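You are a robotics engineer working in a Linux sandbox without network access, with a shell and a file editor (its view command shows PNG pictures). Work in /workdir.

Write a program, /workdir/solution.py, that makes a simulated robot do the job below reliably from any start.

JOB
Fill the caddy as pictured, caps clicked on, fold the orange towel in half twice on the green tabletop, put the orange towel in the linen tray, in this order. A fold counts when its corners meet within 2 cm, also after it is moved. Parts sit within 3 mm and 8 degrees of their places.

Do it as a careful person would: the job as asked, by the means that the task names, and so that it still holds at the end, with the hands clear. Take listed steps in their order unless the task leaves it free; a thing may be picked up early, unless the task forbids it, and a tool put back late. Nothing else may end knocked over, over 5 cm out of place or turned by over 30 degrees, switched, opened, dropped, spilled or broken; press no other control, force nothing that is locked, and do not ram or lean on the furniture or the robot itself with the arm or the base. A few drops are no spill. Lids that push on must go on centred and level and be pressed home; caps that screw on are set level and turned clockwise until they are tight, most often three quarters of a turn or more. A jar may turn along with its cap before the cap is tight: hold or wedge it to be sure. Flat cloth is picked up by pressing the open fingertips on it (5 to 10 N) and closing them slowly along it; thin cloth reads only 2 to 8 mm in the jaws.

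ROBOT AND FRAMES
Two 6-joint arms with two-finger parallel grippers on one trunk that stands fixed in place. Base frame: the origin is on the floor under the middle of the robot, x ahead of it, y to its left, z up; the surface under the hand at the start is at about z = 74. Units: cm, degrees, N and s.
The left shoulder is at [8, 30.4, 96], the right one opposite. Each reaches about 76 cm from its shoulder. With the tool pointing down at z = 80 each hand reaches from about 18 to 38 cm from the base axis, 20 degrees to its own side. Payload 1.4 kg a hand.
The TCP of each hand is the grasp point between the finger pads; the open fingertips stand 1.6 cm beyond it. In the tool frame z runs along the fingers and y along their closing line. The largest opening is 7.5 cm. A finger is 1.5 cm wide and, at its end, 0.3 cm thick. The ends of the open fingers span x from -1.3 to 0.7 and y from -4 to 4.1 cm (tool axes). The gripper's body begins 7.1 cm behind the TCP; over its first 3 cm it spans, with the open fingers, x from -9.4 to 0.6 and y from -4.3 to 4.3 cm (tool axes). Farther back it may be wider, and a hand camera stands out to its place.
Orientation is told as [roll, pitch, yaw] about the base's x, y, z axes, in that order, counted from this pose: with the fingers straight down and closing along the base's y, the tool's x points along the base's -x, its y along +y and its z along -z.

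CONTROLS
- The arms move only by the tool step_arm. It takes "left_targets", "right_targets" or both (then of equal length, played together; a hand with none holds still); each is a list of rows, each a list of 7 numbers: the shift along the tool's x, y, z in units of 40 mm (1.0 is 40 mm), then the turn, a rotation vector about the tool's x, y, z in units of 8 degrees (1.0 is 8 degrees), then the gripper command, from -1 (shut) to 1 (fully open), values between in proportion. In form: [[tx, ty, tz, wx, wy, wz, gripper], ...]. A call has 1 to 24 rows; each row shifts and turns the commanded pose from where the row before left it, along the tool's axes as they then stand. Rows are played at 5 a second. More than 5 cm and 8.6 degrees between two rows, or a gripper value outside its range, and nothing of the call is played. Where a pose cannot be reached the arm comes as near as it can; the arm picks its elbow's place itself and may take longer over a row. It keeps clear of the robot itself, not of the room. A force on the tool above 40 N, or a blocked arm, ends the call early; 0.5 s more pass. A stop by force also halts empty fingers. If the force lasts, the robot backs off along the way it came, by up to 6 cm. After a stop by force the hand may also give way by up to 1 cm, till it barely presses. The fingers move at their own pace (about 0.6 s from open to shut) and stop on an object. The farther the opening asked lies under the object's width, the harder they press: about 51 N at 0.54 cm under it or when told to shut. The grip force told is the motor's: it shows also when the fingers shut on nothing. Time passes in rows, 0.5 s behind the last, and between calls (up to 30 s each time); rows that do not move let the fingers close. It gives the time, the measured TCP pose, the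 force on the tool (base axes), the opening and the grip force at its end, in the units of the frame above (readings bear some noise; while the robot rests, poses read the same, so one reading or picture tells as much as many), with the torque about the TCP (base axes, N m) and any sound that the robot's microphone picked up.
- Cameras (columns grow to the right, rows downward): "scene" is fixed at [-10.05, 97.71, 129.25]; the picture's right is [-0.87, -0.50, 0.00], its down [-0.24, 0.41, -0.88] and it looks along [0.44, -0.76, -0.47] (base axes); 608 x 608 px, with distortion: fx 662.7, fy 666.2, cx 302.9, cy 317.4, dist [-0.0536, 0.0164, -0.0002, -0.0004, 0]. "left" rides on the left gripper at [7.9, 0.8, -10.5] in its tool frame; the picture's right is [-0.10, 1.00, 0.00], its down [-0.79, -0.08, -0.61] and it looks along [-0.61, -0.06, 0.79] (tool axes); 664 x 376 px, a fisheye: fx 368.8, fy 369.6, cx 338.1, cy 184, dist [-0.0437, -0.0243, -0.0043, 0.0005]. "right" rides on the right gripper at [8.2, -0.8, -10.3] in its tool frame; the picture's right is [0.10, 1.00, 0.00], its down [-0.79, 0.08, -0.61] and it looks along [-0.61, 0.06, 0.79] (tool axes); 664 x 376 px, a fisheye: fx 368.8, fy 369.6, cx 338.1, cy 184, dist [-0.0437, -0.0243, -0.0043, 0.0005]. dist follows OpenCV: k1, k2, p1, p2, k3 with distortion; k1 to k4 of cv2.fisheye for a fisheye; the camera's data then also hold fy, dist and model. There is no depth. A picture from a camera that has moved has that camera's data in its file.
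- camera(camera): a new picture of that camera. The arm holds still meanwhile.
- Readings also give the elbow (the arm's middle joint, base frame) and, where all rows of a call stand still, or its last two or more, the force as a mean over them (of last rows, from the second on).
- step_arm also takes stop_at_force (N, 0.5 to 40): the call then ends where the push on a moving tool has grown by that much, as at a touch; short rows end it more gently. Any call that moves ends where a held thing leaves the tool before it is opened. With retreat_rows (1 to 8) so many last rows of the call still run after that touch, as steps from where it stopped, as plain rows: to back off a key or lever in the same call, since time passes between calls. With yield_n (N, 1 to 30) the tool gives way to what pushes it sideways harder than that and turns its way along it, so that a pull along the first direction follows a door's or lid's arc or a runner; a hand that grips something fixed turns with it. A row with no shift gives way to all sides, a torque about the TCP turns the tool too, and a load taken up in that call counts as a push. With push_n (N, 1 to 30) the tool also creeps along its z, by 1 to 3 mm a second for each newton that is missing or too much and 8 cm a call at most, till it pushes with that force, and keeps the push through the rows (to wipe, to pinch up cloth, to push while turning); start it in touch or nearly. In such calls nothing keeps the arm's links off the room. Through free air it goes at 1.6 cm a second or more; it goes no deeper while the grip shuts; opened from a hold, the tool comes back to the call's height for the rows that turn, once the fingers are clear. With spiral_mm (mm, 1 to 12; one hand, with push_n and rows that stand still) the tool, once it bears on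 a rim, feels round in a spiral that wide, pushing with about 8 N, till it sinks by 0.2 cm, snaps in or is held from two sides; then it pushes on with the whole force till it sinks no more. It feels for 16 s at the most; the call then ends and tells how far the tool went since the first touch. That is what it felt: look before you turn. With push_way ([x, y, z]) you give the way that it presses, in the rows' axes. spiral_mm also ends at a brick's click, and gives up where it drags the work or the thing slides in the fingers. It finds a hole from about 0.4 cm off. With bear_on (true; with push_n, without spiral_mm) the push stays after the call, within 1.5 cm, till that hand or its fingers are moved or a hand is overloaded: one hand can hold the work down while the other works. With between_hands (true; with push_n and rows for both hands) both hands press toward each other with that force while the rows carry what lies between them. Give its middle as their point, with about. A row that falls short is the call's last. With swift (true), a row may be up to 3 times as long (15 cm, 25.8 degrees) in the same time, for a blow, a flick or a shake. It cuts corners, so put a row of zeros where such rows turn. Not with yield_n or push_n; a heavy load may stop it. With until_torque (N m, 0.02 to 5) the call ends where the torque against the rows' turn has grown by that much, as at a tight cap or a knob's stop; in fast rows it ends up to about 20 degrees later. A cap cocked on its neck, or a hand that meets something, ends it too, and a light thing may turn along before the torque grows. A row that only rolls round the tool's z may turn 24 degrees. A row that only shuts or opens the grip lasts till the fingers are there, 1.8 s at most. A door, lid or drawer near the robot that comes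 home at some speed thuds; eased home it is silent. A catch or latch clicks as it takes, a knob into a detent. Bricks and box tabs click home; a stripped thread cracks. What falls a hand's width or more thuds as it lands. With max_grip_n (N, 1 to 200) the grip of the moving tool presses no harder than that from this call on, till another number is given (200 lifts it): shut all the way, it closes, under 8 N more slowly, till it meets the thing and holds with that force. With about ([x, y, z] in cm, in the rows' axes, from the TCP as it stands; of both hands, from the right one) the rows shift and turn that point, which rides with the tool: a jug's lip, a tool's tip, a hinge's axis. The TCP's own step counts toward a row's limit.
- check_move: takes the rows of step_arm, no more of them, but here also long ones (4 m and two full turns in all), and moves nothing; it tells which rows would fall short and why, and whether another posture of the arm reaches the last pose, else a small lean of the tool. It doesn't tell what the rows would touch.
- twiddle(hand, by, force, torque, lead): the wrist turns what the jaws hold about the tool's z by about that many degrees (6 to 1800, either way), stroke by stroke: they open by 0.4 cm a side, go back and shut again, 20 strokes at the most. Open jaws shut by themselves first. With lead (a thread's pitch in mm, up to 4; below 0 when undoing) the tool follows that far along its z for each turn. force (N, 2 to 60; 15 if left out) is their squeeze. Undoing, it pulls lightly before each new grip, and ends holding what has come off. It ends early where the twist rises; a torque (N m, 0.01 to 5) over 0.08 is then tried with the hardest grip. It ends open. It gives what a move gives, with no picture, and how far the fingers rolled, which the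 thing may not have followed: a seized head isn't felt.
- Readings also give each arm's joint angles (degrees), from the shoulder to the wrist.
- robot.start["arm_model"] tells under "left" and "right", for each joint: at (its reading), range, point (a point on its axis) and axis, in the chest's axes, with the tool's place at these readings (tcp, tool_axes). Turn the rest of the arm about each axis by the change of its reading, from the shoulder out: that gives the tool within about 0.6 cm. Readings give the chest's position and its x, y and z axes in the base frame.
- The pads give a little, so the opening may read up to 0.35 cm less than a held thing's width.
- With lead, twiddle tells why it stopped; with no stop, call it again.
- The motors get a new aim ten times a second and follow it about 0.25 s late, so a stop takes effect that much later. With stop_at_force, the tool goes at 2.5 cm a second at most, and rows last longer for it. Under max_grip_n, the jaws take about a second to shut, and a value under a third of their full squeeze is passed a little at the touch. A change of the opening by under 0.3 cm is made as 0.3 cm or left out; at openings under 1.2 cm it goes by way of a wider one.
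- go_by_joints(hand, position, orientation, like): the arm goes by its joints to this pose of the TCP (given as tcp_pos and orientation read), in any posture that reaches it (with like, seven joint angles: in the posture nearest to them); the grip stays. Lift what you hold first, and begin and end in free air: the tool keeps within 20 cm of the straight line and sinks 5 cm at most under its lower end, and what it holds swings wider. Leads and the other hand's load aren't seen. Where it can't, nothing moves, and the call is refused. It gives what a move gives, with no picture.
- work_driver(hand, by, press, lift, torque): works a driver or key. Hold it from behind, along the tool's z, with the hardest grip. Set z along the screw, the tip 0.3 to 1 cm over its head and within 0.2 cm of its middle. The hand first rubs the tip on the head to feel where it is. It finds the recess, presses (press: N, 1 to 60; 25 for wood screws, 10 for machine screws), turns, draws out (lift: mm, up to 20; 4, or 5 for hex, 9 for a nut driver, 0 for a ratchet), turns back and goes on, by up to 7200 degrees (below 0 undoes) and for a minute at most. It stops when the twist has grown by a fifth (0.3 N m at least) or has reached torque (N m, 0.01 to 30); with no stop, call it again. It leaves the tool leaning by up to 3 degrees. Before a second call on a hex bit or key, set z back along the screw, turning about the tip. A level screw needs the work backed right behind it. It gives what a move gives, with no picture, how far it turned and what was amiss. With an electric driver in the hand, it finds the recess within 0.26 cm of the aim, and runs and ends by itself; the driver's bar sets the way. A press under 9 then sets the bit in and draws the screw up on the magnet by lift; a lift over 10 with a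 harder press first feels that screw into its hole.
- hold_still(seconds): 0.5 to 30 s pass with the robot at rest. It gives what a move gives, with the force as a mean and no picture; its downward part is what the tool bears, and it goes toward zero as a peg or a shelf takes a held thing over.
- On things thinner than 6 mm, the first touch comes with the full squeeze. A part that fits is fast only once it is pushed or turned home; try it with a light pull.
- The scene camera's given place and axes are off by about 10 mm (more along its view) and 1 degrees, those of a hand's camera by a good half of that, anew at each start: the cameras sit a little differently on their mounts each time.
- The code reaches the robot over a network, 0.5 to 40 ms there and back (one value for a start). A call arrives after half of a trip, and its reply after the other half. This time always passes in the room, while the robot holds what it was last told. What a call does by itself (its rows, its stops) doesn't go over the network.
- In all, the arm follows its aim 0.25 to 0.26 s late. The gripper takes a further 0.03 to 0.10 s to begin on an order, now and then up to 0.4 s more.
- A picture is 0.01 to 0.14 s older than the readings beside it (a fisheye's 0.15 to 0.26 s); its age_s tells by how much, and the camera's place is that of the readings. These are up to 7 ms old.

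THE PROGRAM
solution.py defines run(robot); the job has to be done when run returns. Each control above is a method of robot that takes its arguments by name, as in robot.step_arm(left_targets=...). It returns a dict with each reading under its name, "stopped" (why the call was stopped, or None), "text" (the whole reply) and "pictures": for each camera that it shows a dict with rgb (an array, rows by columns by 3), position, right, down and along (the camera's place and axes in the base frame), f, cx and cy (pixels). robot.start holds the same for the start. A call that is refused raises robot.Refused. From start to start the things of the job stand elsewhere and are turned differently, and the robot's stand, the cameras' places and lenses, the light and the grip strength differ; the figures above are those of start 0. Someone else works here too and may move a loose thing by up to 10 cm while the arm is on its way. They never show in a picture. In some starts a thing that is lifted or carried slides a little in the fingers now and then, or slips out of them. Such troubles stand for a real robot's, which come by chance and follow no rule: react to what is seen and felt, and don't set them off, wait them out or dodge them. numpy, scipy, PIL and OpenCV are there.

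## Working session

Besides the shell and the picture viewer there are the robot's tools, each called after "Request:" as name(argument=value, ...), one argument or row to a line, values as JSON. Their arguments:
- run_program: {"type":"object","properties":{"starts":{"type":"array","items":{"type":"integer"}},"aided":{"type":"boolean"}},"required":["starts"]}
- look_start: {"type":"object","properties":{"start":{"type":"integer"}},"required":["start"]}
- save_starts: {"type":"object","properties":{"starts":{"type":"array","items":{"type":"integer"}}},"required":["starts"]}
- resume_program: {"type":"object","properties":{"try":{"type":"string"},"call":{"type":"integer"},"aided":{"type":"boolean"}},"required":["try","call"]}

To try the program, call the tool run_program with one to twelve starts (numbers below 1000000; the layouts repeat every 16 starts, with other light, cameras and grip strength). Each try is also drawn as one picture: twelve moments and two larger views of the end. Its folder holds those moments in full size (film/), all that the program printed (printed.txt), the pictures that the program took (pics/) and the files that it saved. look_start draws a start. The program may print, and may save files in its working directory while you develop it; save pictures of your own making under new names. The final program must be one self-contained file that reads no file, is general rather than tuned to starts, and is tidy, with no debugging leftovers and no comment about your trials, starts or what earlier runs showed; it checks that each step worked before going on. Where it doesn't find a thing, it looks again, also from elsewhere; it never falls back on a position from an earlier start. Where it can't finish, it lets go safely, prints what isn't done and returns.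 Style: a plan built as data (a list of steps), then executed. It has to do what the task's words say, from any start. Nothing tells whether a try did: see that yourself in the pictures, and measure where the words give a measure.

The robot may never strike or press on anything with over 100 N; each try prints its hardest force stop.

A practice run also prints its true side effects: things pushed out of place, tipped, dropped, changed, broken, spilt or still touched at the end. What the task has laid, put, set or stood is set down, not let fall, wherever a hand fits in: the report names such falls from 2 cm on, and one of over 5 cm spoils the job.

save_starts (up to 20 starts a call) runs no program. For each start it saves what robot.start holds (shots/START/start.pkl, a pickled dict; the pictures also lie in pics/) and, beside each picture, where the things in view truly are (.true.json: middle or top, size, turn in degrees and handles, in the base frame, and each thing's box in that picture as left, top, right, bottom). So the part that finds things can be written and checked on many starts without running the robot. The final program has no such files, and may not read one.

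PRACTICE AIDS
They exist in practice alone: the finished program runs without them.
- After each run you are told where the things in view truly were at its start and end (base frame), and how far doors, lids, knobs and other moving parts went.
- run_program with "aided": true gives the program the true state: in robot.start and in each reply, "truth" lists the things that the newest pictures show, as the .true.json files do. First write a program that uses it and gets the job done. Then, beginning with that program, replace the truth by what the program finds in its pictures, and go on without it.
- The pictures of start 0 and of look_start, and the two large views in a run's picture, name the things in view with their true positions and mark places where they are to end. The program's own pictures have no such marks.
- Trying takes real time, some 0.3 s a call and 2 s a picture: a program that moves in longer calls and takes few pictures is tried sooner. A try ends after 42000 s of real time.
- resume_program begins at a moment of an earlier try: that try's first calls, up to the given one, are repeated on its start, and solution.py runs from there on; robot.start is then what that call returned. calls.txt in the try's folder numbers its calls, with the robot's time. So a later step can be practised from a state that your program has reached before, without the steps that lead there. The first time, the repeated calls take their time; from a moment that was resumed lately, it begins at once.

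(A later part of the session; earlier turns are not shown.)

```bash
cd /workdir && cat src/30_vision.py src/35_things.py
```

```text
# ---------------------------------------------------------------- pictures

OTHER, TABLE, BLUE, GREEN, PINK, ORANGE, YELLOW, WOOD, PALE, GREY, DARK, UNSEEN = range(12)


class View:
    """A picture with its lens, its pose in the base frame and a colour label for each pixel."""

    def __init__(self, picture):
        self.rgb = np.asarray(picture["rgb"], np.float32)
        self.height, self.width = self.rgb.shape[:2]
        self.focal = vec(picture["f"], picture["fy"])
        self.centre = vec(picture["cx"], picture["cy"])
        self.dist = np.array(picture["dist"], float)
        self.fisheye = picture["model"] == "fisheye"
        self.pose = camera_pose(picture)
        self.labels = self.label_colours()

    def label_colours(self):
        """Colours are judged against the tabletop's, which takes out exposure and colour cast."""
        level = np.log(cv2.GaussianBlur(self.rgb, (0, 0), 0.7) + 8)
        red, blue, bright = level[..., 0] - level[..., 1], level[..., 2] - level[..., 1], level.max(axis=2)
        table = (red < -0.07) & (red > -0.45) & (blue < -0.03) & (blue > -0.45) & (bright > 4.2)
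        usual = (-0.16, -0.21, 5.0)
        if table.sum() > 4000:
            usual = [np.median(channel[table]) for channel in (red, blue, bright)]
        red, blue, bright = red - usual[0], blue - usual[1], bright - usual[2]
        shade = np.minimum(bright, 0)
        labels = np.full(red.shape, OTHER, np.uint8)
        neutral = (red > 0.08) & (red < 0.42) & (blue > -0.16) & (blue < 0.42)
        labels[neutral] = GREY
        labels[neutral & (bright > -0.3)] = PALE
        labels[(bright < -0.55) & (red > -0.05) & (red < 0.5) & (blue > -0.25)] = DARK
        labels[(red < 0.085) & (blue < 0.13) & (blue > -0.6)] = TABLE
        labels[(red > 0.15) & (blue < -0.2)] = WOOD
        labels[(bright < -1.05) | ((bright < -0.7) & (red > 0.085))] = DARK
        labels[(red > 0.1) & (red < 0.62) & (blue < -0.6 + 0.3 * shade)] = YELLOW
        labels[(red > 0.56 - 0.15 * shade) & (blue < 0.08)] = ORANGE
        labels[(red > 0.42 - 0.1 * shade) & (blue > 0.13)] = PINK
        labels[(red < 0.1) & (blue - 0.25 * red > 0.42)] = BLUE
        labels[(red < -0.1) & (blue < -0.1) & (red + blue < -0.42 + 0.65 * shade)] = GREEN
        self.creamy, self.ruddy = bright - 3 * blue, red
        return labels

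    @property
    def eye(self):
        return self.pose[:3, 3]

    def project(self, points):
        """Pixels of base-frame points; those behind or far beside the camera land outside the picture."""
        local = (np.asarray(points, float) - self.eye) @ self.pose[:3, :3]
        radius = np.maximum(np.hypot(local[..., 0], local[..., 1]), 1e-9)
        angle = np.arctan2(radius, local[..., 2])
        k = self.dist
        if self.fisheye:
            a = angle * angle
            spread = np.where(angle < 1.15, angle * (1 + a * (k[0] + a * (k[1] + a * (k[2] + a * k[3])))), 2 * angle)
        else:
            a = np.tan(np.minimum(angle, 1.0)) ** 2
            spread = np.sqrt(a) * (1 + a * (k[0] + a * k[1]))
        return self.centre + self.focal * local[..., :2] * (spread / radius)[..., None]

    def rays(self, pixels):
        flat = (np.asarray(pixels, float) - self.centre) / self.focal
        spread = np.maximum(np.linalg.norm(flat, axis=-1), 1e-9)
        k, guess = self.dist, spread
        for _ in range(12):
            a = guess * guess
            grown = 1 + a * (k[0] + a * (k[1] + (a * (k[2] + a * k[3]) if self.fisheye else 0)))
            guess = np.minimum(spread / grown, 1.25)
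        angle = guess if self.fisheye else np.arctan(guess)
        local = np.concatenate([flat * (np.sin(angle) / spread)[..., None], np.cos(angle)[..., None]], axis=-1)
        return local @ self.pose[:3, :3].T

    def on_level(self, pixels, z):
        rays = self.rays(pixels)
        return self.eye + rays * ((z - self.eye[2]) / np.minimum(rays[..., 2], -1e-3))[..., None]

    def inside(self, pixels, border=0):
        u, v = pixels[..., 0], pixels[..., 1]
        within_lens = np.linalg.norm((pixels - self.centre) / self.focal, axis=-1) < 0.93
        return (u >= border) & (v >= border) & (u <= self.width - 1 - border) & (v <= self.height - 1 - border) & within_lens

    def labels_at(self, pixels):
        u = np.clip(np.rint(pixels[..., 0]), 0, self.width - 1).astype(int)
        v = np.clip(np.rint(pixels[..., 1]), 0, self.height - 1).astype(int)
        return np.where(self.inside(pixels), self.labels[v, u], UNSEEN)

    def cover(self, shape, T, grow=0):
        """The pixels that a shape takes up."""
        mask = np.zeros((self.height, self.width), np.uint8)
        for piece in shape:
            pixels = self.project(apply(T, piece.points))
            if self.inside(pixels, -30).any():
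                cv2.fillConvexPoly(mask, cv2.convexHull(np.rint(pixels).astype(np.int32)), 1)
        kernel = np.ones((2 * abs(grow) + 1,) * 2, np.uint8)
        return (cv2.dilate if grow > 0 else cv2.erode)(mask, kernel) > 0

    def facing(self, solids):
        """The pixels whose rays meet large solids that stand in the base frame."""
        grid = np.stack(np.meshgrid(np.arange(2, self.width, 4), np.arange(2, self.height, 4)), axis=-1)
        met = np.any([np.isfinite(solid.entry(self.eye, self.rays(grid).reshape(-1, 3))) for solid in solids], axis=0)
        return cv2.resize(met.reshape(grid.shape[:2]).astype(np.uint8), (self.width, self.height)) > 0

    def showing(self, colours, labels=None):
        return (colours >> (self.labels if labels is None else labels).astype(int)) & 1 > 0

    def sample(self, image, pixels):
        pixels = pixels.astype(np.float32)
        return cv2.remap(image, pixels[..., 0], pixels[..., 1], cv2.INTER_LINEAR, borderMode=cv2.BORDER_REPLICATE)

    def find_edges(self, pixels, normals, colours, reach, against_dark):
        """Along each normal, how far off the nearest place lies where the wanted colour ends (nan: none)."""
        offsets = np.arange(-reach - 4, reach + 4.01, 0.5)
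        lines = pixels[:, None] + offsets[None, :, None] * normals[:, None]
        labels = self.labels_at(lines)
        own = self.showing(colours[:, None], labels).astype(int)
        unknown = (labels == UNSEEN) | ((labels == DARK) & (own == 0) & (not against_dark))
        middle = np.arange(8, len(offsets) - 8)
        before = sum(own[:, middle - k] for k in (0, 1, 3, 5))
        after = sum(own[:, middle + k] | unknown[:, middle + k] for k in (3, 5, 7))
        ends = (before == 4) & (own[:, middle + 1] == 0) & (after == 0)
        nearest = middle[np.argmin(np.where(ends, np.abs(offsets[middle]), 1e3), axis=1)]
        window = np.arange(-6, 7)
        profile = self.sample(self.rgb, lines)[np.arange(len(pixels))[:, None], nearest[:, None] + window]
        change = profile[:, -2:].mean(axis=1) - profile[:, :2].mean(axis=1)
        slope = np.einsum("nkc,nc->nk", profile[:, 2:] - profile[:, :-2], unit(change))
        weight = np.maximum(slope - 0.4 * slope.max(axis=1, keepdims=True), 0)
        found = offsets[nearest] + 0.5 * (weight @ window[1:-1]) / np.maximum(weight.sum(axis=1), 1e-6)
        found[~ends.any(axis=1) | (np.linalg.norm(change, axis=1) < 12)] = np.nan
        return found, ~unknown[:, len(offsets) // 2 + np.arange(-6, 7, 3)].any(axis=1)


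# ---------------------------------------------------------------- shapes and their outlines

class Piece:
    """A convex solid whose outline shows in the given colours."""

    def __init__(self, corners, colours, spacing=0.3, is_round=False):
        self.corners, self.is_round = np.asarray(corners, float), is_round
        self.low, self.high = self.corners.min(axis=0), self.corners.max(axis=0)
        self.colours = sum(1 << colour for colour in colours)
        hull = ConvexHull(self.corners)
        self.planes = np.unique(hull.equations.round(6), axis=0)
        self.middle = self.corners.mean(axis=0)
        self.radius = np.linalg.norm(self.corners - self.middle, axis=1).max()
        rows = []
        for face, (triangle, neighbours) in enumerate(zip(hull.simplices, hull.neighbors)):
            for k, other in enumerate(neighbours):
                first, second = hull.equations[face, :3], hull.equations[other, :3]
                if other > face and first @ second < 0.9999:
                    a, b = self.corners[np.delete(triangle, k)]
                    count = max(1, round(norm(b - a) / spacing))
                    rows += [(a + (b - a) * (i + 0.5) / count, unit(b - a), first, second) for i in range(count)]
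        self.points, self.tangents, self.first, self.second = np.array(rows).transpose(1, 0, 2)

    def painted(self, *colours):
        piece = copy.copy(self)
        piece.colours = sum(1 << colour for colour in colours)
        return piece

    def moved(self, shift):
        piece = copy.copy(self)
        for name in ("corners", "points", "middle", "low", "high"):
            setattr(piece, name, getattr(self, name) + shift)
        piece.planes = np.column_stack([self.planes[:, :3], self.planes[:, 3] - self.planes[:, :3] @ shift])
        return piece

    def entry(self, eye, rays):
        """Distance at which each ray enters the solid (inf: it misses), in the solid's frame."""
        gap = -(self.planes[:, :3] @ eye + self.planes[:, 3])
        rate = rays @ self.planes[:, :3].T
        reach = gap / np.where(np.abs(rate) < 1e-9, 1e-9, rate)
        enter = np.where(rate < 0, reach, -np.inf).max(axis=1)
        leave = np.where(rate >= 0, reach, np.inf).min(axis=1)
        return np.where((enter < leave) & (leave > 0), enter, np.inf)

    def gap(self, points):
        """Distance of points from the upright column that holds the solid (below 0: inside)."""
        aside, half = np.abs(points - (self.low + self.high) / 2)[:, :2], (self.high - self.low)[:2] / 2
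        over = np.linalg.norm(aside, axis=1, keepdims=True) - half[0] if self.is_round else aside - half
        over = np.column_stack([over, points[:, 2] - self.high[2]])
        return np.linalg.norm(np.maximum(over, 0), axis=1) + np.minimum(over.max(axis=1), 0)


def turned(profile, colours, at=(0, 0), sides=36):
    """A solid of revolution from (radius, height) pairs."""
    angles = np.arange(sides) * 2 * np.pi / sides
    corners = [(at[0] + r * math.cos(a), at[1] + r * math.sin(a), z) for r, z in profile for a in angles]
    return Piece(corners, colours, is_round=True)


def block(size, low, colours, at=(0, 0), rounding=0.0, spacing=0.3):
    signs = np.array([(x, y, z) for x in (-1, 1) for y in (-1, 1) for z in (-1, 1)], float)
    bulge = unit(np.array([(x, y, z) for x in range(3) for y in range(3) for z in range(3) if max(x, y, z) == 2], float))
    corners = (np.array(size) / 2 - rounding + rounding * (bulge if rounding else bulge[:1]))[None] * signs[:, None]
    return Piece(corners.reshape(-1, 3) + (at[0], at[1], low + size[2] / 2), colours, spacing)


def outline(view, shape, T, others=(), whole=False):
    """The visible outline of a shape at pose T: points, their pixels, outward normals and colours."""
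    eye = apply(inverse(T), view.eye)
    solids = [(piece, T) for piece in shape] + [(piece, place) for pieces, place in others for piece in pieces]
    found = []
    for piece in shape:
        if not piece.colours:
            continue
        sight = piece.points - eye
        rim = (np.einsum("ij,ij->i", piece.first, sight) < 0) != (np.einsum("ij,ij->i", piece.second, sight) < 0)
        out = unit(np.cross(piece.tangents[rim], sight[rim]))
        out *= np.sign(np.einsum("ij,ij->i", out, (piece.first + piece.second)[rim]))[:, None]
        points, out, along = apply(T, piece.points[rim]), out @ T[:3, :3].T, piece.tangents[rim] @ T[:3, :3].T
        depth = np.linalg.norm(points - view.eye, axis=1)
        rays = unit(points + out * (2.0 * depth / view.focal[0])[:, None] - view.eye)
        clear = np.ones(len(points), bool)
        for solid, place in solids:
            to_middle = apply(place, solid.middle) - view.eye
            near = np.linalg.norm(np.cross(rays, to_middle), axis=1) < solid.radius
            if solid is not piece and near.any():
                hit = solid.entry(apply(inverse(place), view.eye), rays[near] @ place[:3, :3])
                clear[near] &= np.isinf(hit) if solid.colours & piece.colours or not solid.colours else hit > depth[near] - 0.4
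        found.append((points[clear], out[clear], along[clear], np.full(clear.sum(), piece.colours)))
    points, out, along, colours = (np.concatenate(column) for column in zip(*found))
    pixels = view.project(points)
    normals = unit(view.project(points + 0.01 * along) - pixels)[:, ::-1] * (1, -1)
    normals *= np.sign(np.einsum("ij,ij->i", normals, view.project(points + 0.01 * out) - pixels))[:, None]
    shown = view.inside(pixels, 3) | whole
    return points[shown], pixels[shown], normals[shown], colours[shown]


class Fit:
    """A shape's pose as a picture shows it, with how much of the outline bears it out."""

    def __init__(self, T, information=None, matched=0, share=0.0):
        self.pose, self.matched, self.share = T, matched, share
        self.information = np.zeros((6, 6)) if information is None else information

    def good(self, matched=20, share=0.55):
        return self.matched >= matched and self.share >= share


def stiffness(shift, turn):
    """The weight of a prior from its spreads: cm along, and degrees about, the base's axes."""
    return np.diag(1 / np.r_[np.broadcast_to(shift, 3), np.radians(np.broadcast_to(turn, 3))] ** 2)


def fit_outline(view, shape, start, prior, others=(), reach=12, against_dark=False, centre=None):
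    """Move a shape from its start pose until its outline lies on the picture's colour edges."""
    T, centre = start, start if centre is None else centre
    fit = Fit(start)
    for span in [reach, reach] + [s for s in (24, 12, 6, 6) if s < reach] + [3, 3]:
        points, pixels, normals, colours = outline(view, shape, T, others)
        if len(points) < 6:
            return Fit(start)
        off, visible = view.find_edges(pixels, normals, colours, span, against_dark)
        seen = np.isfinite(off)
        if seen.sum() < 6:
            return Fit(start)
        points, pixels, normals, off = points[seen], pixels[seen], normals[seen], off[seen]
        rate = np.stack([np.einsum("ij,ij->i", view.project(points + 0.01 * axis) - pixels, normals) for axis in np.eye(3)], 1) / 0.01
        J = np.hstack([rate, np.cross(points - T[:3, 3], rate)])
        step, pull = np.zeros(6), prior @ difference(centre, T)
        for width in (span / 2, span / 3, span / 5, span / 5):
            weight = 1 / (1 + ((off - J @ step) / width) ** 2) ** 2 / max(width, 0.8) ** 2
            information = J.T @ (J * weight[:, None])
            step = np.linalg.solve(information + prior, J.T @ (weight * off) + pull)
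        T = nudged(T, step)
        matched = int((np.abs(off - J @ step) < 1.3).sum())
        fit = Fit(T, information, matched, matched / max(matched, visible.sum(), 1))
    return fit


def on_table(x, y, yaw=0.0):
    return pose((x, y, TABLE_Z), turn_z(yaw))


def search(view, shape, centre, reach, yaws, slack=0.3):
    """Places on the table, as x, y and yaw, where the picture shows a shape's outline, best first."""
    axis = np.arange(-reach, reach + 0.01, 1.3 * slack)
    grid = np.stack(np.meshgrid(axis + centre[0], axis + centre[1], [TABLE_Z]), axis=-1).reshape(-1, 3)
    key = shape[-1]
    away = cv2.distanceTransform((~view.showing(key.colours)).astype(np.uint8), cv2.DIST_L2, 3)
    pixels, scales = view.project(grid + key.middle), view.focal[0] / np.linalg.norm(grid - view.eye, axis=1)
    near = view.sample(away, pixels.reshape(len(axis), -1, 2)).ravel() < 0.35 * key.radius * scales
    seeds = near & view.inside(pixels) & (scales > 5)
    grid, scales = grid[seeds], scales[seeds]
    cells = np.unique(grid[:, :2] // 6, axis=0, return_inverse=True)[1].ravel()
    found = []
    for cell in np.unique(cells):
        places, scale = grid[cells == cell], scales[cells == cell].mean()
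        middle = places.mean(axis=0)
        for yaw in yaws:
            points, _, normals, colours = outline(view, shape, pose(middle, turn_z(yaw)), whole=True)
            some = slice(None, None, 1 + len(points) // 48)
            pixels = view.project(points[some] + (places - middle)[:, None])
            inner, outer = (view.labels_at(pixels + sign * max(slack * scale, 2.0) * normals[some]) for sign in (-1, 1))
            seen = (inner != UNSEEN) & (outer != UNSEEN)
            borne = seen & view.showing(colours[some], inner) & ~view.showing(colours[some], outer)
            scores = borne.sum(axis=1) / np.maximum(seen.sum(axis=1), 0.7 * seen.shape[1] + 1e-6)
            found.append((scores.max(), vec(*places[scores.argmax(), :2], yaw)))
    best = []
    for score, spot in sorted(found, key=lambda entry: -entry[0]):
        if score > 0.42 and all(norm((spot - other)[:2]) > 1.5 for other in best):
            best.append(spot)
    return best[:4]
# ---------------------------------------------------------------- the things of the job

WHITE = (PALE, GREY)
METAL = (PALE, GREY, DARK, WOOD, OTHER, YELLOW)
FLOOR = 0.8
COLOURS = {"blue": BLUE, "green": GREEN, "pink": PINK}
RINGS = {"blue": (3.3, 7.19), "green": (3.3, 0.98), "pink": (3.3, -5.23)}
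MUG_RING, SOAP_DISH, BRUSH_DISH, SLOT = (-3.0, 7.77), (-3.17, 1.63), (-3.17, -5.06), (3.23, -9.7)
COLLAR = 9.04


def bottle_shape(colour):
    return [turned([(1.85, 0), (1.89, 0.05), (1.89, 3.3)], [colour]),
            turned([(1.92, 3.3), (1.92, 7.08)], WHITE),
            turned([(1.89, 7.08), (1.89, 7.71), (1.31, 8.48)], [colour]),
            turned([(1.34, 8.8), (1.34, COLLAR)], [colour]),
            turned([(0.89, 8.48), (0.89, 10.04), (0.76, 10.2)], [colour])]


def cap_shape(colour):
    return [turned([(1.35, 0), (1.35, 1.87), (1.23, 2.0)], [colour])]


def ring_shape(colour, at=(0, 0)):
    return [turned([(2.365, FLOOR), (2.365, 3.37)], [colour], at)]


def disc(radius, thickness, colours):
    """A coin about its middle, its faces looking along y."""
    angles = np.arange(24) * np.pi / 12
    return Piece([(radius * math.sin(a), y, radius * math.cos(a)) for a in angles
                  for y in (-thickness / 2, thickness / 2)], colours, 0.15)


@functools.lru_cache(maxsize=64)
def finger_shape(width):
    """Both fingers in the tool's frame."""
    shape = []
    for side in (1, -1):
        def level(z, front, back, thickness):
            return [(front, side * width / 2, z), (front, side * (width / 2 + thickness), z),
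                    (back, side * width / 2, z), (back, side * (width / 2 + 0.15), z)]

        tip, knee, root = level(1.65, 0.47, -0.71, 0.28), level(-0.62, 0.45, -2.49, 0.69), level(-3, 0.45, -3.93, 1.61)
        shape += [Piece(tip + knee, [DARK, GREY], 0.15), Piece(knee + root, [DARK, GREY], 0.15),
                  Piece(level(-2.9, 0.55, -4.03, 1.7) + level(-7, 1, -9, 3), [])]
    return shape


MUG = [turned([(2.15, 0), (2.47, 6.95), (2.42, 7.0)], [YELLOW])]
SOAP = [block((3.4, 5.0, 2.17), 0, WHITE, rounding=0.51)]
BRISTLES = (2.2, 6.1, 1.35)
BRUSH = [block(BRISTLES, 1.15, []), block((2.4, 6.4, 1.2), 0, METAL + (ORANGE,), rounding=0.3)]
ROUGH_BRUSH = [block((2.3, 6.2, 2.4), 0, METAL + (ORANGE,), rounding=0.3), block((1, 1, 0.5), 0.3, (WOOD, YELLOW))]
HOLDER = [block((2.7, 0.9, 2.4), 0.4, []), block((4.0, 3.0, 0.02), 0.38, METAL)]
ROUGH_HOLDER = [block((4.0, 3.0, 0.02), 0.38, METAL), block((1.5, 0.1, 1.5), 1.2, (YELLOW, WOOD))]
COIN = [disc(1.3, 0.22, (YELLOW, WOOD, OTHER))]
CADDY = [block((12.37, 21.6, 0.585), FLOOR - 0.585, WHITE, rounding=0.29),
         turned([(2.65, FLOOR), (2.65, 2.37)], WHITE, MUG_RING),
         block((4.15, 5.7, 0.87), FLOOR, WHITE, SOAP_DISH),
         block((3.15, 7.15, 0.87), FLOOR, WHITE, BRUSH_DISH),
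         block((3.45, 1.0, 1.22), FLOOR, WHITE, SLOT)]
CADDY += [ring_shape(COLOURS[name], at)[0] for name, at in RINGS.items()]
TRAY = [Piece([(x * (14 + r * math.cos(a)), y * (9 + r * math.sin(a)), z) for r, z in ((1.35, 0), (1.5, 4.4))
               for a in np.radians(range(0, 91, 22)) for x in (1, -1) for y in (1, -1)], [BLUE], 0.5)]
FURNITURE = [block((40, 90, 11), TABLE_Z, [], (-4.5, 0)), turned([(6, 85), (6, 104)], [], (7, 30.4)),
             turned([(6, 85), (6, 104)], [], (7, -30.4))]


class Thing:
    """Something to be found. It lies at a spot on the table, or rides on a holder: a hand or another thing."""

    def __init__(self, name, shape, period=0, rough=None):
        self.name, self.shape, self.rough, self.period = name, shape, rough or shape, period
        self.spot, self.index, self.placed = None, None, False
        self.holder, self.offset, self.seated, self.hints = None, None, False, []
        self.height, self.large = max(piece.high[2] for piece in shape), shape[0].radius > 10
        self.colours = functools.reduce(lambda a, b: a | b, [piece.colours for piece in shape + self.rough])

    @property
    def found(self):
        return self.holder.found if isinstance(self.holder, Thing) else self.placed

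    def pose(self):
        return on_table(*self.spot) if self.holder is None else self.holder.pose() @ self.offset

    def put_on(self, holder, offset, seated=False):
        self.holder, self.offset, self.seated, self.placed, self.hints = holder, offset, seated, True, []

    def lose(self):
        self.holder, self.offset, self.seated, self.placed = None, None, False, False


def job_things():
    things = [Thing("caddy", CADDY, 360)]
    things += [Thing(f"{name} bottle", bottle_shape(colour)) for name, colour in COLOURS.items()]
    things += [Thing("mug", MUG)]
    things += [Thing(f"{name} cap", cap_shape(colour)) for name, colour in COLOURS.items()]
    things += [Thing("soap", SOAP, 180), Thing("brush", BRUSH, 180, ROUGH_BRUSH),
               Thing("coin holder", HOLDER, 180, ROUGH_HOLDER), Thing("coin", COIN, 180), Thing("tray", TRAY, 180)]
    things[-2].put_on(things[-3], pose((0, 0, 1.75)))
    return {thing.name: thing for thing in things}
```

```bash
cd /workdir && cat src/40_scene.py src/50_reach.py src/70_cloth.py
```

```text
# ---------------------------------------------------------------- where things are

class Scene:
    """A Kalman filter over both arms' errors and the spots of the things on the table."""

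    def __init__(self, rig):
        self.rig, self.things = rig, job_things()
        self.caddy, self.tray = self.things["caddy"], self.things["tray"]
        size = len(Arm.ERRORS)
        self.mean = np.r_[Arm.ERRORS, Arm.ERRORS, np.zeros(3 * len(self.things))]
        self.cov = np.diag(np.r_[Arm.SPREADS, Arm.SPREADS, np.ones(3 * len(self.things))] ** 2)
        for i, arm in enumerate(rig.arms):
            arm.index, arm.errors = np.arange(size) + i * size, self.mean[i * size:(i + 1) * size]
        for i, thing in enumerate(self.things.values()):
            first = 2 * size + 3 * i
            thing.index, thing.spot = np.arange(3) + first, self.mean[first:first + 3]

    def look(self, arm):
        """A new picture from a hand's camera, with that hand's fingers masked."""
        view = View(self.rig.robot.camera(camera=arm.name)["pictures"][arm.name])
        local, kept = arm.index[15:], math.exp(-arm.travelled / 45)
        self.mean[local] *= kept
        self.cov[local] *= kept
        self.cov[:, local] *= kept
        self.cov[local, local] += (1 - kept ** 2) * Arm.SPREADS[15:] ** 2
        view.arm, view.pose, arm.travelled = arm, arm.camera(), 0.0
        fingers = finger_shape(round(max(arm.width, 0.0), 2))
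        if arm.width > 3 and not self.held_by(arm):
            self.measure_fingers(view, fingers)
        robot = view.cover(fingers, arm.pose(), 5) | view.facing(FURNITURE[:1])
        view.labels[robot & view.showing(1 << DARK | 1 << GREY)] = UNSEEN
        view.labels[view.cover(fingers, arm.pose(), 1)] = UNSEEN
        return view

    def held_by(self, arm):
        return [thing for thing in self.things.values() if thing.holder is arm]

    def rates(self, view, where, index):
        """How the pose at which something appears in a picture changes with the state."""
        H, seen = np.zeros((6, len(self.mean))), where()
        for i in np.r_[view.arm.index, index].astype(int):
            self.mean[i] += 0.01
            H[:, i] = difference(view.pose @ inverse(view.arm.camera()) @ where(), seen) / 0.01
            self.mean[i] -= 0.01
        return H

    def correct(self, view, H, spread, step, information):
        """Take in a fitted pose, which lies a step from the expected one."""
        prior = np.linalg.inv(spread)
        gain = self.cov @ H.T @ prior
        self.mean += gain @ step
        self.cov -= gain @ (spread - np.linalg.inv(prior + information)) @ gain.T
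        view.pose = view.arm.camera()

    def measure_fingers(self, view, fingers):
        tool, H = view.arm.pose(), self.rates(view, view.arm.pose, [])
        spread = H @ self.cov @ H.T + np.linalg.inv(stiffness(0.12, 0.5))
        reach = 40 if spread[0, 0] > 0.1 else 10
        fit = fit_outline(view, fingers, tool, np.linalg.inv(spread), reach=reach, against_dark=True)
        if fit.good(35, 0.5):
            self.correct(view, H, spread, difference(fit.pose, tool), fit.information)

    def spread_of(self, view, thing):
        """The rates of a thing's apparent pose, and its covariance."""
        base = thing
        while isinstance(base.holder, Thing):
            base = base.holder
        H = self.rates(view, thing.pose, base.index)
        sight, size = thing.pose()[:3, 3] - view.eye, 2 * max(piece.radius for piece in thing.shape)
        noise = np.linalg.inv(stiffness(0.03, 0.25 + 5 / size) if base is thing else stiffness(0.15, 2.5))
        noise[:3, :3] += np.outer(sight, sight) * (0.004 + 0.001 * norm(sight) / size) ** 2
        return H, H @ self.cov @ H.T + noise

    def around(self, view, thing):
        """The other things that may hide a part of this one."""
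        middle = apply(thing.pose(), (0, 0, thing.height / 2))
        reach = max(piece.radius for piece in thing.shape) + 7
        return [(other.shape, other.pose()) for other in self.things.values() if other.found and other is not thing
                and norm(cross(other.pose()[:3, 3] - middle, unit(middle - view.eye))) < reach + 8 * other.large]

    def forget(self, thing, spot, shift=3.0, turn=15.0):
        """Start a thing's spot afresh."""
        thing.spot[:] = spot
        self.cov[thing.index] = self.cov[:, thing.index] = 0
        self.cov[thing.index, thing.index] = vec(shift, shift, turn) ** 2

    def measure(self, view, thing, start=None, share=0.6):
        """Fit a thing's outline from where it is expected, or from another start. Returns the fit, if it is sound."""
        expected = thing.pose()
        if not view.inside(view.project(apply(expected, (0, 0, thing.height / 2))), -25 - 20 * thing.height - 200 * thing.large):
            return None
        H, spread = self.spread_of(view, thing)
        prior, others = np.linalg.inv(spread), self.around(view, thing)
        fit = fit_outline(view, thing.shape, expected if start is None else start, prior, others,
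                          reach=10, centre=expected)
        step = difference(fit.pose, expected)
        inner = view.cover(thing.shape, fit.pose, -2) & (view.labels != UNSEEN)
        for shape, place in others:
            if norm(place[:3, 3] - view.eye) < norm(expected[:3, 3] - view.eye) + 4 and shape is not CADDY:
                inner &= ~view.cover(shape, place)
        filled = view.showing(thing.colours)[inner].sum() / max(inner.sum(), 1)
        enough = 0.4 * len(outline(view, thing.shape, fit.pose, others, whole=True)[0])
        surprise = step @ prior @ step
        glimpsed = start is None and thing.found and fit.good(30, 0.75) and surprise < 20
        if not (glimpsed or fit.good(max(12, min(enough, 110)), share)) or filled < 0.7 or surprise > 40:
            return None
        self.correct(view, H, spread, step, fit.information)
        return fit

    def find(self, view, thing, roam=0.0):
        """Look for a loose thing where it is expected, then round about. One that was moved gets a new spot."""
        doubt = 0.0
        if thing.found:
            doubt = math.sqrt(np.trace(self.spread_of(view, thing)[1][:2, :2]))
            if doubt < 1.2 and self.measure(view, thing, share=0.7):
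                return True
            centre, reach = thing.spot.copy(), max(roam, 1.5 + 3 * doubt)
        else:
            centre, reach = view.on_level(view.centre, TABLE_Z), 45.0
        old = self.mean.copy(), self.cov.copy()
        spots = self.candidates(view, thing, centre, reach)
        if doubt > 1.2 and thing.large:
            spots += sorted(centre + lattice((-6, 6), (-6, 6), (0, 0), 1.5), key=lambda spot: norm(spot - centre))
        for spot in spots:
            spot[2] = thing.spot[2] + wrap(spot[2] - thing.spot[2], thing.period or 1e-6)
            if thing.found and self.measure(view, thing, on_table(*spot)):
                return True
        for spot in spots if not thing.found or (roam and doubt < 1.2) else []:
            self.forget(thing, spot)
            if self.measure(view, thing, share=0.68):
                thing.put_on(None, None)
                return True
            self.mean[:], self.cov = old[0], old[1].copy()
        thing.hints += [] if thing.found else spots[:2]
        return False

    def in_plain_sight(self, view, thing):
        """Whether nearly all of a thing would show in a picture."""
        points = np.vstack([piece.corners[::5] for piece in thing.shape])
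        eye_level = norm(thing.pose()[:3, 3] - view.eye)
        mask = view.labels == UNSEEN
        for shape, place in self.around(view, thing):
            if norm(place[:3, 3] - view.eye) < eye_level + 3 and shape is not CADDY:
                mask = mask | view.cover(shape, place)
        pixels = view.project(apply(thing.pose(), points))
        hidden = view.sample(mask.astype(np.float32), pixels[None]).ravel() > 0
        return eye_level < 48 and (view.inside(pixels, 4) & ~hidden).mean() > 0.9

    def candidates(self, view, thing, centre, reach):
        if thing is self.tray:
            return search(view, TRAY, centre, reach, np.arange(-90, 90, 8), 0.9)
        if thing is not self.caddy:
            yaws = np.arange(0, thing.period or 1, 10)
            return [spot for spot in search(view, thing.rough, centre, reach, yaws) if self.may_lie_at(spot)]
        rings = [(vec(*RINGS[name]), spot[:2]) for name, colour in COLOURS.items()
                 for spot in search(view, ring_shape(colour), centre, reach + 8, [0], 0.4)]
        pairs = []
        for (a, seen_a), (b, seen_b) in itertools.combinations(rings, 2):
            if norm(a - b) > 1 and abs(norm(seen_a - seen_b) / norm(a - b) - 1) < 0.17:
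                yaw = bearing(seen_a - seen_b) - bearing(a - b)
                pairs.append((-norm(a - b), vec(*((seen_a + seen_b) / 2 - turn_z(yaw)[:2, :2] @ (a + b) / 2), yaw)))
        return [spot for _, spot in sorted(pairs, key=lambda pair: pair[0])][:5]

    def may_lie_at(self, spot):
        """Loose things lie between the robot and the picture board, whose drawings are not to be taken for them."""
        x, y, _ = apply(inverse(self.caddy.pose()), (*spot[:2], TABLE_Z))
        return self.caddy.found and spot[0] > 12 and -34 < x < 8.5 and -50 < y < 30

    def update(self, view, wanted=None):
        """Find or refresh the loose things in a picture: the large ones, then with those masked the small ones."""
        seen, things = set(), list(self.things.values())
        for group in [things[:5]] + [[thing] for thing in things[5:]]:
            for thing in group:
                if thing.holder is None and thing.name != "coin" and (thing is not self.tray or view.arm is self.rig.right):
                    due = thing.found and self.in_plain_sight(view, thing)
                    if self.find(view, thing, 14.0 if due or thing is wanted else 0.0):
                        seen.add(thing)
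                    elif due and self.shows_table(view, thing):
                        thing.lose()
                elif thing.seated and thing.name.endswith("bottle") and self.measure(view, thing, share=0.7):
                    seen.add(thing)
            for thing in group:
                if thing.found:
                    self.mask(view, thing)
        return seen

    def mask(self, view, thing):
        """Blank a thing out of a picture, but for what stands before it."""
        T, own = thing.pose(), np.zeros(view.labels.shape, bool)
        for colours in {piece.colours for piece in thing.shape}:
            own |= view.cover([piece for piece in thing.shape if piece.colours == colours], T, 2) & view.showing(colours or thing.colours)
        for shape, place in self.around(view, thing):
            if norm(place[:3, 3] - view.eye) < norm(T[:3, 3] - view.eye) + 6 * (thing is self.caddy) and shape is not CADDY:
                own &= ~view.cover(shape, place, 3)
        view.labels[own] = UNSEEN

    def glance(self):
        """Take hints of where missing things may be from the room's camera."""
        view = View(self.rig.robot.camera(camera="scene")["pictures"]["scene"])
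        for thing in self.things.values():
            if thing.found:
                self.mask(view, thing)
        for thing in self.things.values():
            if not thing.found and thing.holder is None and thing is not self.tray:
                thing.hints += self.candidates(view, thing, vec(40, 25), 45.0)[:2]

    def shows_table(self, view, thing):
        """Whether there is bare table where a thing should surely be."""
        sure = np.trace(self.spread_of(view, thing)[1][:2, :2]) < 0.5
        return sure and (view.labels[view.cover(thing.shape, thing.pose())] == TABLE).mean() > 0.7

    def refit(self, view, thing, about, prior):
        """The pose of a thing that may be off the table, fitted about one of its points, or None."""
        others, expected = self.around(view, thing), thing.pose()
        if thing.name == "soap":
            view = copy.copy(view)
            white = view.cover(CADDY, self.caddy.pose(), 3) & view.showing(self.things["soap"].colours)
            beside = white & ~view.cover(thing.shape, expected, 10)
            if beside.sum() > 300:
                plain = white & (cv2.blur(view.creamy, (3, 3)) < np.median(view.creamy[beside]) + 0.2)
                view.labels = np.where(plain, OTHER, view.labels)
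            others = [([piece.painted(OTHER) for piece in shape] if shape is CADDY else shape, T) for shape, T in others]
        shape = [piece.moved(-about) for piece in thing.shape]
        if thing.name == "brush":
            shape[1] = shape[1].painted(WOOD, YELLOW, ORANGE, OTHER)
        for reach in (12, 30):
            fit = fit_outline(view, shape, expected @ pose(about), prior, others, reach=reach)
            if fit.good(12, 0.55):
                return fit.pose @ pose(-about)
        return None

    def measure_held(self, view, thing):
        """Refit how a thing sits in the fingers. Returns whether it showed."""
        tool = view.arm.pose()
        axes = np.kron(np.eye(2), tool[:3, :3])
        prior = axes @ stiffness((0.3, 0.1, 0.3), (1.5, 4, 0.7 if thing.period else 2)) @ axes.T
        seen = self.refit(view, thing, apply(inverse(thing.offset), PAD), prior)
        if seen is not None:
            thing.offset = inverse(tool) @ seen
        return seen is not None

    def measure_seated(self, view, thing):
        """Refit how a thing sits on another. Returns whether it showed."""
        if thing.name == "brush":
            wood = view.showing(1 << WOOD | 1 << YELLOW | 1 << ORANGE)
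            inside, around = (wood & view.cover(thing.shape[1:], thing.pose(), grow) for grow in (3, 25))
            return inside.sum() > max(150, 0.9 * around.sum())
        seen = self.refit(view, thing, vec(0, 0, thing.height / 2), stiffness(0.25, 5))
        if seen is not None:
            thing.offset = inverse(thing.holder.pose()) @ seen
        return seen is not None
# ---------------------------------------------------------------- room for the hand

CRUISE = 90.0


@functools.lru_cache(maxsize=32)
def finger_points(opening):
    points = []
    for z in np.arange(1.65, -6.5, -0.8):
        back = np.interp(-z, (-1.65, 0.62, 2.9, 4.9, 5.6), (-0.75, -2.55, -4.7, -7.7, -9.6))
        thickness = np.interp(-z, (-1.65, 0.62, 3.0, 6.0), (0.3, 0.7, 1.6, 2.4))
        for x in np.linspace(back, 0.55, 2 + int(0.55 - back)):
            outer = opening / 2 + np.interp(x, (back, 0.55), (0.3 + 0.25 * thickness, thickness))
            points += [(x, side * y, z) for side in (1, -1) for y in (opening / 2, outer)]
    return np.array(points)


def clearance(scene, T, opening, between=()):
    """How near the hand at T comes to anything but the table. The fingers may touch what is between them."""
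    body = apply(T, HAND_BODY)
    points = np.vstack([body, apply(T, finger_points(round(opening, 1)))])
    gaps = [from_trunk(points) - 0.5, body[:, 2].min() - TABLE_Z - 0.8]
    if scene.caddy.found:
        local = apply(inverse(scene.caddy.pose()), points)
        gaps.append((0.8 * (7.5 + 0.73 * local[:, 2] - local[:, 0])).min())
    for thing in scene.things.values():
        if thing.found and not isinstance(thing.holder, Arm):
            local = apply(inverse(thing.pose()), body if thing in between else points)
            local = local[np.linalg.norm(local, axis=1) < 18]
            low = 2.1 if thing is scene.caddy else 0.0
            gaps += [piece.gap(local).min() for piece in thing.shape if len(local) and piece.high[2] > low]
    return min(gaps)


def bulk(arm, q):
    """Balls that make up an arm at these joint angles: their middles and radii."""
    T, joints, _ = arm.kin.chain(q)
    hand = apply(T, np.vstack([HAND_BODY, finger_points(5.0)[::4]]))
    links = np.vstack([np.linspace(joints[i], joints[i + 1], count) for i, count in ((2, 9), (3, 3), (4, 3))])
    return np.vstack([hand, links]), np.r_[np.zeros(len(hand)), np.full(len(links), 4.5)]


def apart(arm, T, other, q=None):
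    """How far an arm with its hand at T keeps from the other arm."""
    joints = arm.joints_for(T)
    if joints is None:
        return -math.inf
    (mine, sizes), (theirs, their_sizes) = bulk(arm, joints), bulk(other, other.here if q is None else q)
    return (cdist(mine, theirs) - sizes[:, None] - their_sizes).min()


def facing(arm, point):
    """The hand's most natural yaw at a point."""
    return float(np.clip(0.6 * bearing(point - arm.kin.points[0]), -45, 45))


def in_line_of_sight(scene, eye, point):
    """Whether neither the robot nor a tall thing stands between an eye and a point."""
    rays = unit(point + np.array([(0, 0, 0), (0, 0, TABLE_Z - point[2])]) - eye)
    solids = [(piece, np.eye(4)) for piece in FURNITURE]
    solids += [(piece, thing.pose()) for thing in scene.things.values() if thing.found and thing.height > 5
               and not isinstance(thing.holder, Arm) and norm((thing.pose()[:3, 3] - point)[:2]) > 2 for piece in thing.shape[:3]]
    return all(piece.entry(apply(inverse(T), eye), rays @ T[:3, :3]).min() > norm(point - eye) for piece, T in solids)


def vantage(scene, arm, point, height, pitch=-5.0, yaw=None):
    """A free pose, with the TCP at a height, from which the hand's camera has a point well in view."""
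    yaw = facing(arm, point) if yaw is None else yaw
    choices = itertools.product((0, 15, -15, 30, -30, 50, -50, 75, -75, 100, -100), (0, 10, -10, -20, 20), (25, 18, 32), (0, 4))
    hidden = []
    for turn, lean, angle, rise in sorted(choices, key=lambda c: abs(c[0]) + 1.5 * abs(c[1]) + 2 * abs(c[2] - 25) + 6 * c[3]):
        R = tool_axes(0, pitch + lean, yaw + turn)
        eye, ray = R @ arm.mount[:3, 3], R @ vec(-math.sin(math.radians(angle)), 0, math.cos(math.radians(angle)))
        if ray[2] < -0.3:
            T = pose(point - eye - ray * (point[2] - eye[2] - height - rise) / ray[2], R)
            clear = in_line_of_sight(scene, T[:3, 3] + eye, point)
            if (clear or not hidden) and clearance(scene, T, WIDEST) > 1.5 and arm.reaches(T):
                if clear:
                    return T
                hidden.append(T)
    if not hidden:
        raise Trouble(f"the {arm.name} hand finds no place to look at {point.round()} from")
    return hidden[0]


# A grip: the height of the point taken on the thing, that point in the tool's frame, the jaws' width for each
# turn of the hand against the thing (None: any turn), the squeeze, the room beside the fingers, the best pitch.
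Grip = namedtuple("Grip", "height point widths force room pitch")

# A hold: the hand's poses in the frames of the thing and of its seat, and the jaws' width on it and before.
Hold = namedtuple("Hold", "pick place width opening gaps cost")


def comfort(gap):
    return float(np.interp(gap, (-1, 0, 0.5, 1.5), (-6, -2, -0.4, 0)))


def choose_hold(scene, arm, thing, grip, base, seat, ways_in, shunned=()):
    """How to take a thing and seat it upright, with the most room for the hand at both ends.

    ways_in are the poses, in the seat's frame, that the thing passes on its way there.
    """
    thin, lying = thing.name == "coin", thing.pose()
    between = (thing, thing.holder, None if base is scene.caddy else base)

    def best(at, turn, roll, pitch, opening, tried=()):
        ranked, upright = [], bearing(at[:3, 0])
        for yaw in range(-120, 121, 10) if turn is None else [wrap(upright + turn)]:
            R = tool_axes(roll, pitch, yaw)
            T = pose(apply(at, (0, 0, grip.height)) - R @ grip.point, R)
            gap = clearance(scene, T, opening, between)
            repeats = sum(math.degrees(norm(rotvec(R @ other.T))) < 14 for other in tried)
            hidden = at is lying and not in_line_of_sight(scene, apply(T, arm.mount[:3, 3]) + 3 * UP, at[:3, 3] + UP)
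            cost = abs(wrap(yaw - facing(arm, at[:3, 3]))) / 150 + 0.8 * repeats + 0.5 * hidden - comfort(gap)
            ranked.append((cost, gap, T))
        for cost, gap, T in sorted(ranked, key=lambda entry: entry[0]):
            passed = [shifted(T, 5 * UP)] if at is lying else [at @ way @ inverse(at) @ T for way in ways_in]
            if gap > -0.6 and arm.reaches(T, *passed, margin=3.0):
                least = min(gap, clearance(scene, passed[-1], opening, between))
                return cost + comfort(gap) - comfort(least), least, inverse(at) @ T
        return math.inf, None, None

    def cheapest(entries):
        return min(entries, key=lambda entry: entry[0])

    def taken(turns, width, roll, pitches):
        entries = []
        for room, turn, pitch in itertools.product((grip.room, 0.55 * grip.room), turns, pitches):
            opening = min(WIDEST, width + 2 * room)
            cost, gap, T = best(lying, turn, roll, pitch, opening, shunned)
            entries.append((cost + 0.6 * (grip.room - room) + abs(pitch - grip.pitch) / 120, gap, T, opening))
        return cheapest(entries)

    options, pitches = [], range(30, -51, -5)
    any_way = taken((0, 180), grip.widths[0], 0, pitches) if thin else None
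    for (turn, width), pitch in itertools.product(grip.widths.items(), pitches):
        turns = [None] if turn is None else [turn, turn + 180]
        for roll in range(-12, 13, 3) if thin else (0, 8, -8) if turn else (0,):
            cost, gap, place = cheapest(best(seat, way, roll, pitch, width + 0.5) for way in turns)
            if place is not None:
                pick = any_way or taken(turns, width, roll, [pitch])
                cost += pick[0] + abs(pitch - grip.pitch) / 120 + abs(roll) / 30 + 0.3 * bool(turn)
                options.append((cost, Hold(pick[2], place, width, pick[3], (pick[1], gap), cost)))
    cost, hold = min(options, key=lambda entry: entry[0], default=(math.inf, None))
    return hold if cost < math.inf else None


def free_spots(scene, thing):
    """Places on the table that are easy to reach, the clearest first."""
    others = np.array([other.pose()[:3, 3] for other in scene.things.values() if other.found and other is not thing])
    others = np.vstack([others, apply(scene.caddy.pose(), lattice((-6, 6), (-11, 11), (0, 0), 4))])
    spots = lattice((30, 42), (10, 50), (TABLE_Z, TABLE_Z), 2.0)
    room = np.linalg.norm((spots[:, None] - others)[..., :2], axis=2).min(axis=1)
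    worth = np.minimum(room, 11) - 0.1 * np.linalg.norm(spots - thing.pose()[:3, 3], axis=1)
    return [spots[i] for i in np.argsort(-worth) if scene.may_lie_at(spots[i] + (-3, 3, 0))]
# ---------------------------------------------------------------- the towel in pictures

CLOTH = 0.5
PACE = 0.15

# A corner of the towel's outline: its point, the ways of its two edges (the cloth lies anticlockwise from
# the first), its angle, and how far it is from being a sharp meeting of straight edges.
Corner = namedtuple("Corner", "point edges angle flaw")


def inward(corner):
    return unit(corner.edges[0] + corner.edges[1])


def line_through(points):
    """The middle, direction and scatter of points that lie along a line."""
    middle = points.mean(axis=0)
    _, spread, axes = np.linalg.svd(points - middle, full_matrices=False)
    return middle, axes[0] * np.sign(axes[0] @ (points[-1] - points[0])), spread[1] / math.sqrt(len(points))


def meeting(a, along_a, b, along_b):
    return a + along_a * cross(b - a, along_b)[2] / (cross(along_a, along_b)[2] or 1e-9)


class Silhouette:
    """The towel's outline in a picture, laid on the table: evenly spaced points, anticlockwise from above."""

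    def __init__(self, view, thick=CLOTH):
        self.view = view
        core = cv2.morphologyEx((view.labels == ORANGE).astype(np.uint8), cv2.MORPH_OPEN, np.ones((5, 5), np.uint8))
        rim = (cv2.dilate(core, np.ones((11, 11), np.uint8)) > 0) & (view.ruddy > 0.27) & (view.labels != UNSEEN)
        self.mask, self.loops = np.zeros(core.shape, np.uint8), []
        for contour in cv2.findContours(rim.astype(np.uint8), cv2.RETR_EXTERNAL, cv2.CHAIN_APPROX_NONE)[0]:
            if cv2.contourArea(contour) > 250:
                self.trace(contour, thick)

    def trace(self, contour, thick):
        view, pixels = self.view, contour[:, 0].astype(float)
        smooth = ndimage.gaussian_filter1d(pixels, 2.0, axis=0, mode="wrap")
        normals = unit(np.roll(smooth, -1, axis=0) - np.roll(smooth, 1, axis=0))[:, ::-1] * (-1, 1)
        pixels = ndimage.gaussian_filter1d(pixels, 0.8, axis=0, mode="wrap") + 0.3 * normals
        foot = view.on_level(pixels, TABLE_Z)
        if np.median(foot[:, 0]) > 85 or np.median(np.abs(foot[:, 1])) > 75:
            return
        cv2.fillPoly(self.mask, [contour], 1)
        beyond = np.array([view.labels_at(pixels + reach * normals) for reach in (3, 6, 9)])
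        free = (beyond != UNSEEN).all(axis=0) & view.showing(1 << TABLE | 1 << DARK, beyond).any(axis=0)
        outward = unit(view.on_level(pixels + normals, TABLE_Z) - foot)
        tangent = cross(UP[None], outward)
        out = unit(cross(unit(view.on_level(np.roll(smooth, -1, axis=0), TABLE_Z) - view.on_level(np.roll(smooth, 1, axis=0), TABLE_Z)), UP[None]))
        turned_away = np.einsum("ij,ij->i", out, foot - view.eye) > 0
        points = view.on_level(pixels, TABLE_Z + thick * ndimage.uniform_filter1d(turned_away * 1.0, 3, mode="wrap"))
        points[:, 2] = TABLE_Z
        run = np.r_[0, np.cumsum(np.minimum(np.linalg.norm(np.diff(points, axis=0), axis=1), 3.0))]
        even = np.arange(0, run[-1], PACE)
        self.loops.append((np.column_stack([np.interp(even, run, axis) for axis in points.T]), np.interp(even, run, free) > 0.99))

    def border(self):
        """The points at which the towel meets the bare table."""
        return np.vstack([np.zeros((0, 3))] + [points[free] for points, free in self.loops])

    def covers(self, points):
        """For points on the table: 1 where the towel shows, 0 where something else does, nan where nothing does."""
        pixels = self.view.project(points)
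        shown = self.view.sample(self.mask, pixels.reshape(1, -1, 2)).reshape(pixels.shape[:-1])
        return np.where(self.view.labels_at(pixels) == UNSEEN, np.nan, shown)

    def corners(self, reach=3.0):
        """Where two straight edges meet at about a right angle, the plainest first."""
        found, far = [], round(reach / PACE)
        for points, free in self.loops:
            if len(points) < 4 * far:
                continue
            ahead, behind = (unit(np.roll(points, -k, axis=0) - points) for k in (far // 2, -far // 2))
            bend = np.degrees(np.arctan2(cross(ahead, behind)[:, 2], np.einsum("ij,ij->i", ahead, behind))) % 360
            for i in np.flatnonzero((bend == ndimage.minimum_filter1d(bend, far, mode="wrap")) & (bend < 135)):
                sides = [np.arange(i + 3 * way, i + far * way, way) % len(points) for way in (1, -1)]
                sides = [side[:np.argmin(np.r_[free[side], False])] for side in sides]
                if min(map(len, sides)) > 0.45 * far and free[i]:
                    (a, first, rough_a), (b, second, rough_b) = (line_through(points[side]) for side in sides)
                    point, angle = meeting(a, first, b, second), (bearing(second) - bearing(first)) % 360
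                    blunt = np.linalg.norm(points[np.arange(i - 4, i + 5) % len(points)] - point, axis=1).min()
                    flaw = blunt + 4 * (rough_a + rough_b) + abs(angle - 90) / 60
                    found.append(Corner(point, np.array([first, second]), angle, flaw))
        return sorted(found, key=lambda corner: corner.flaw)
```

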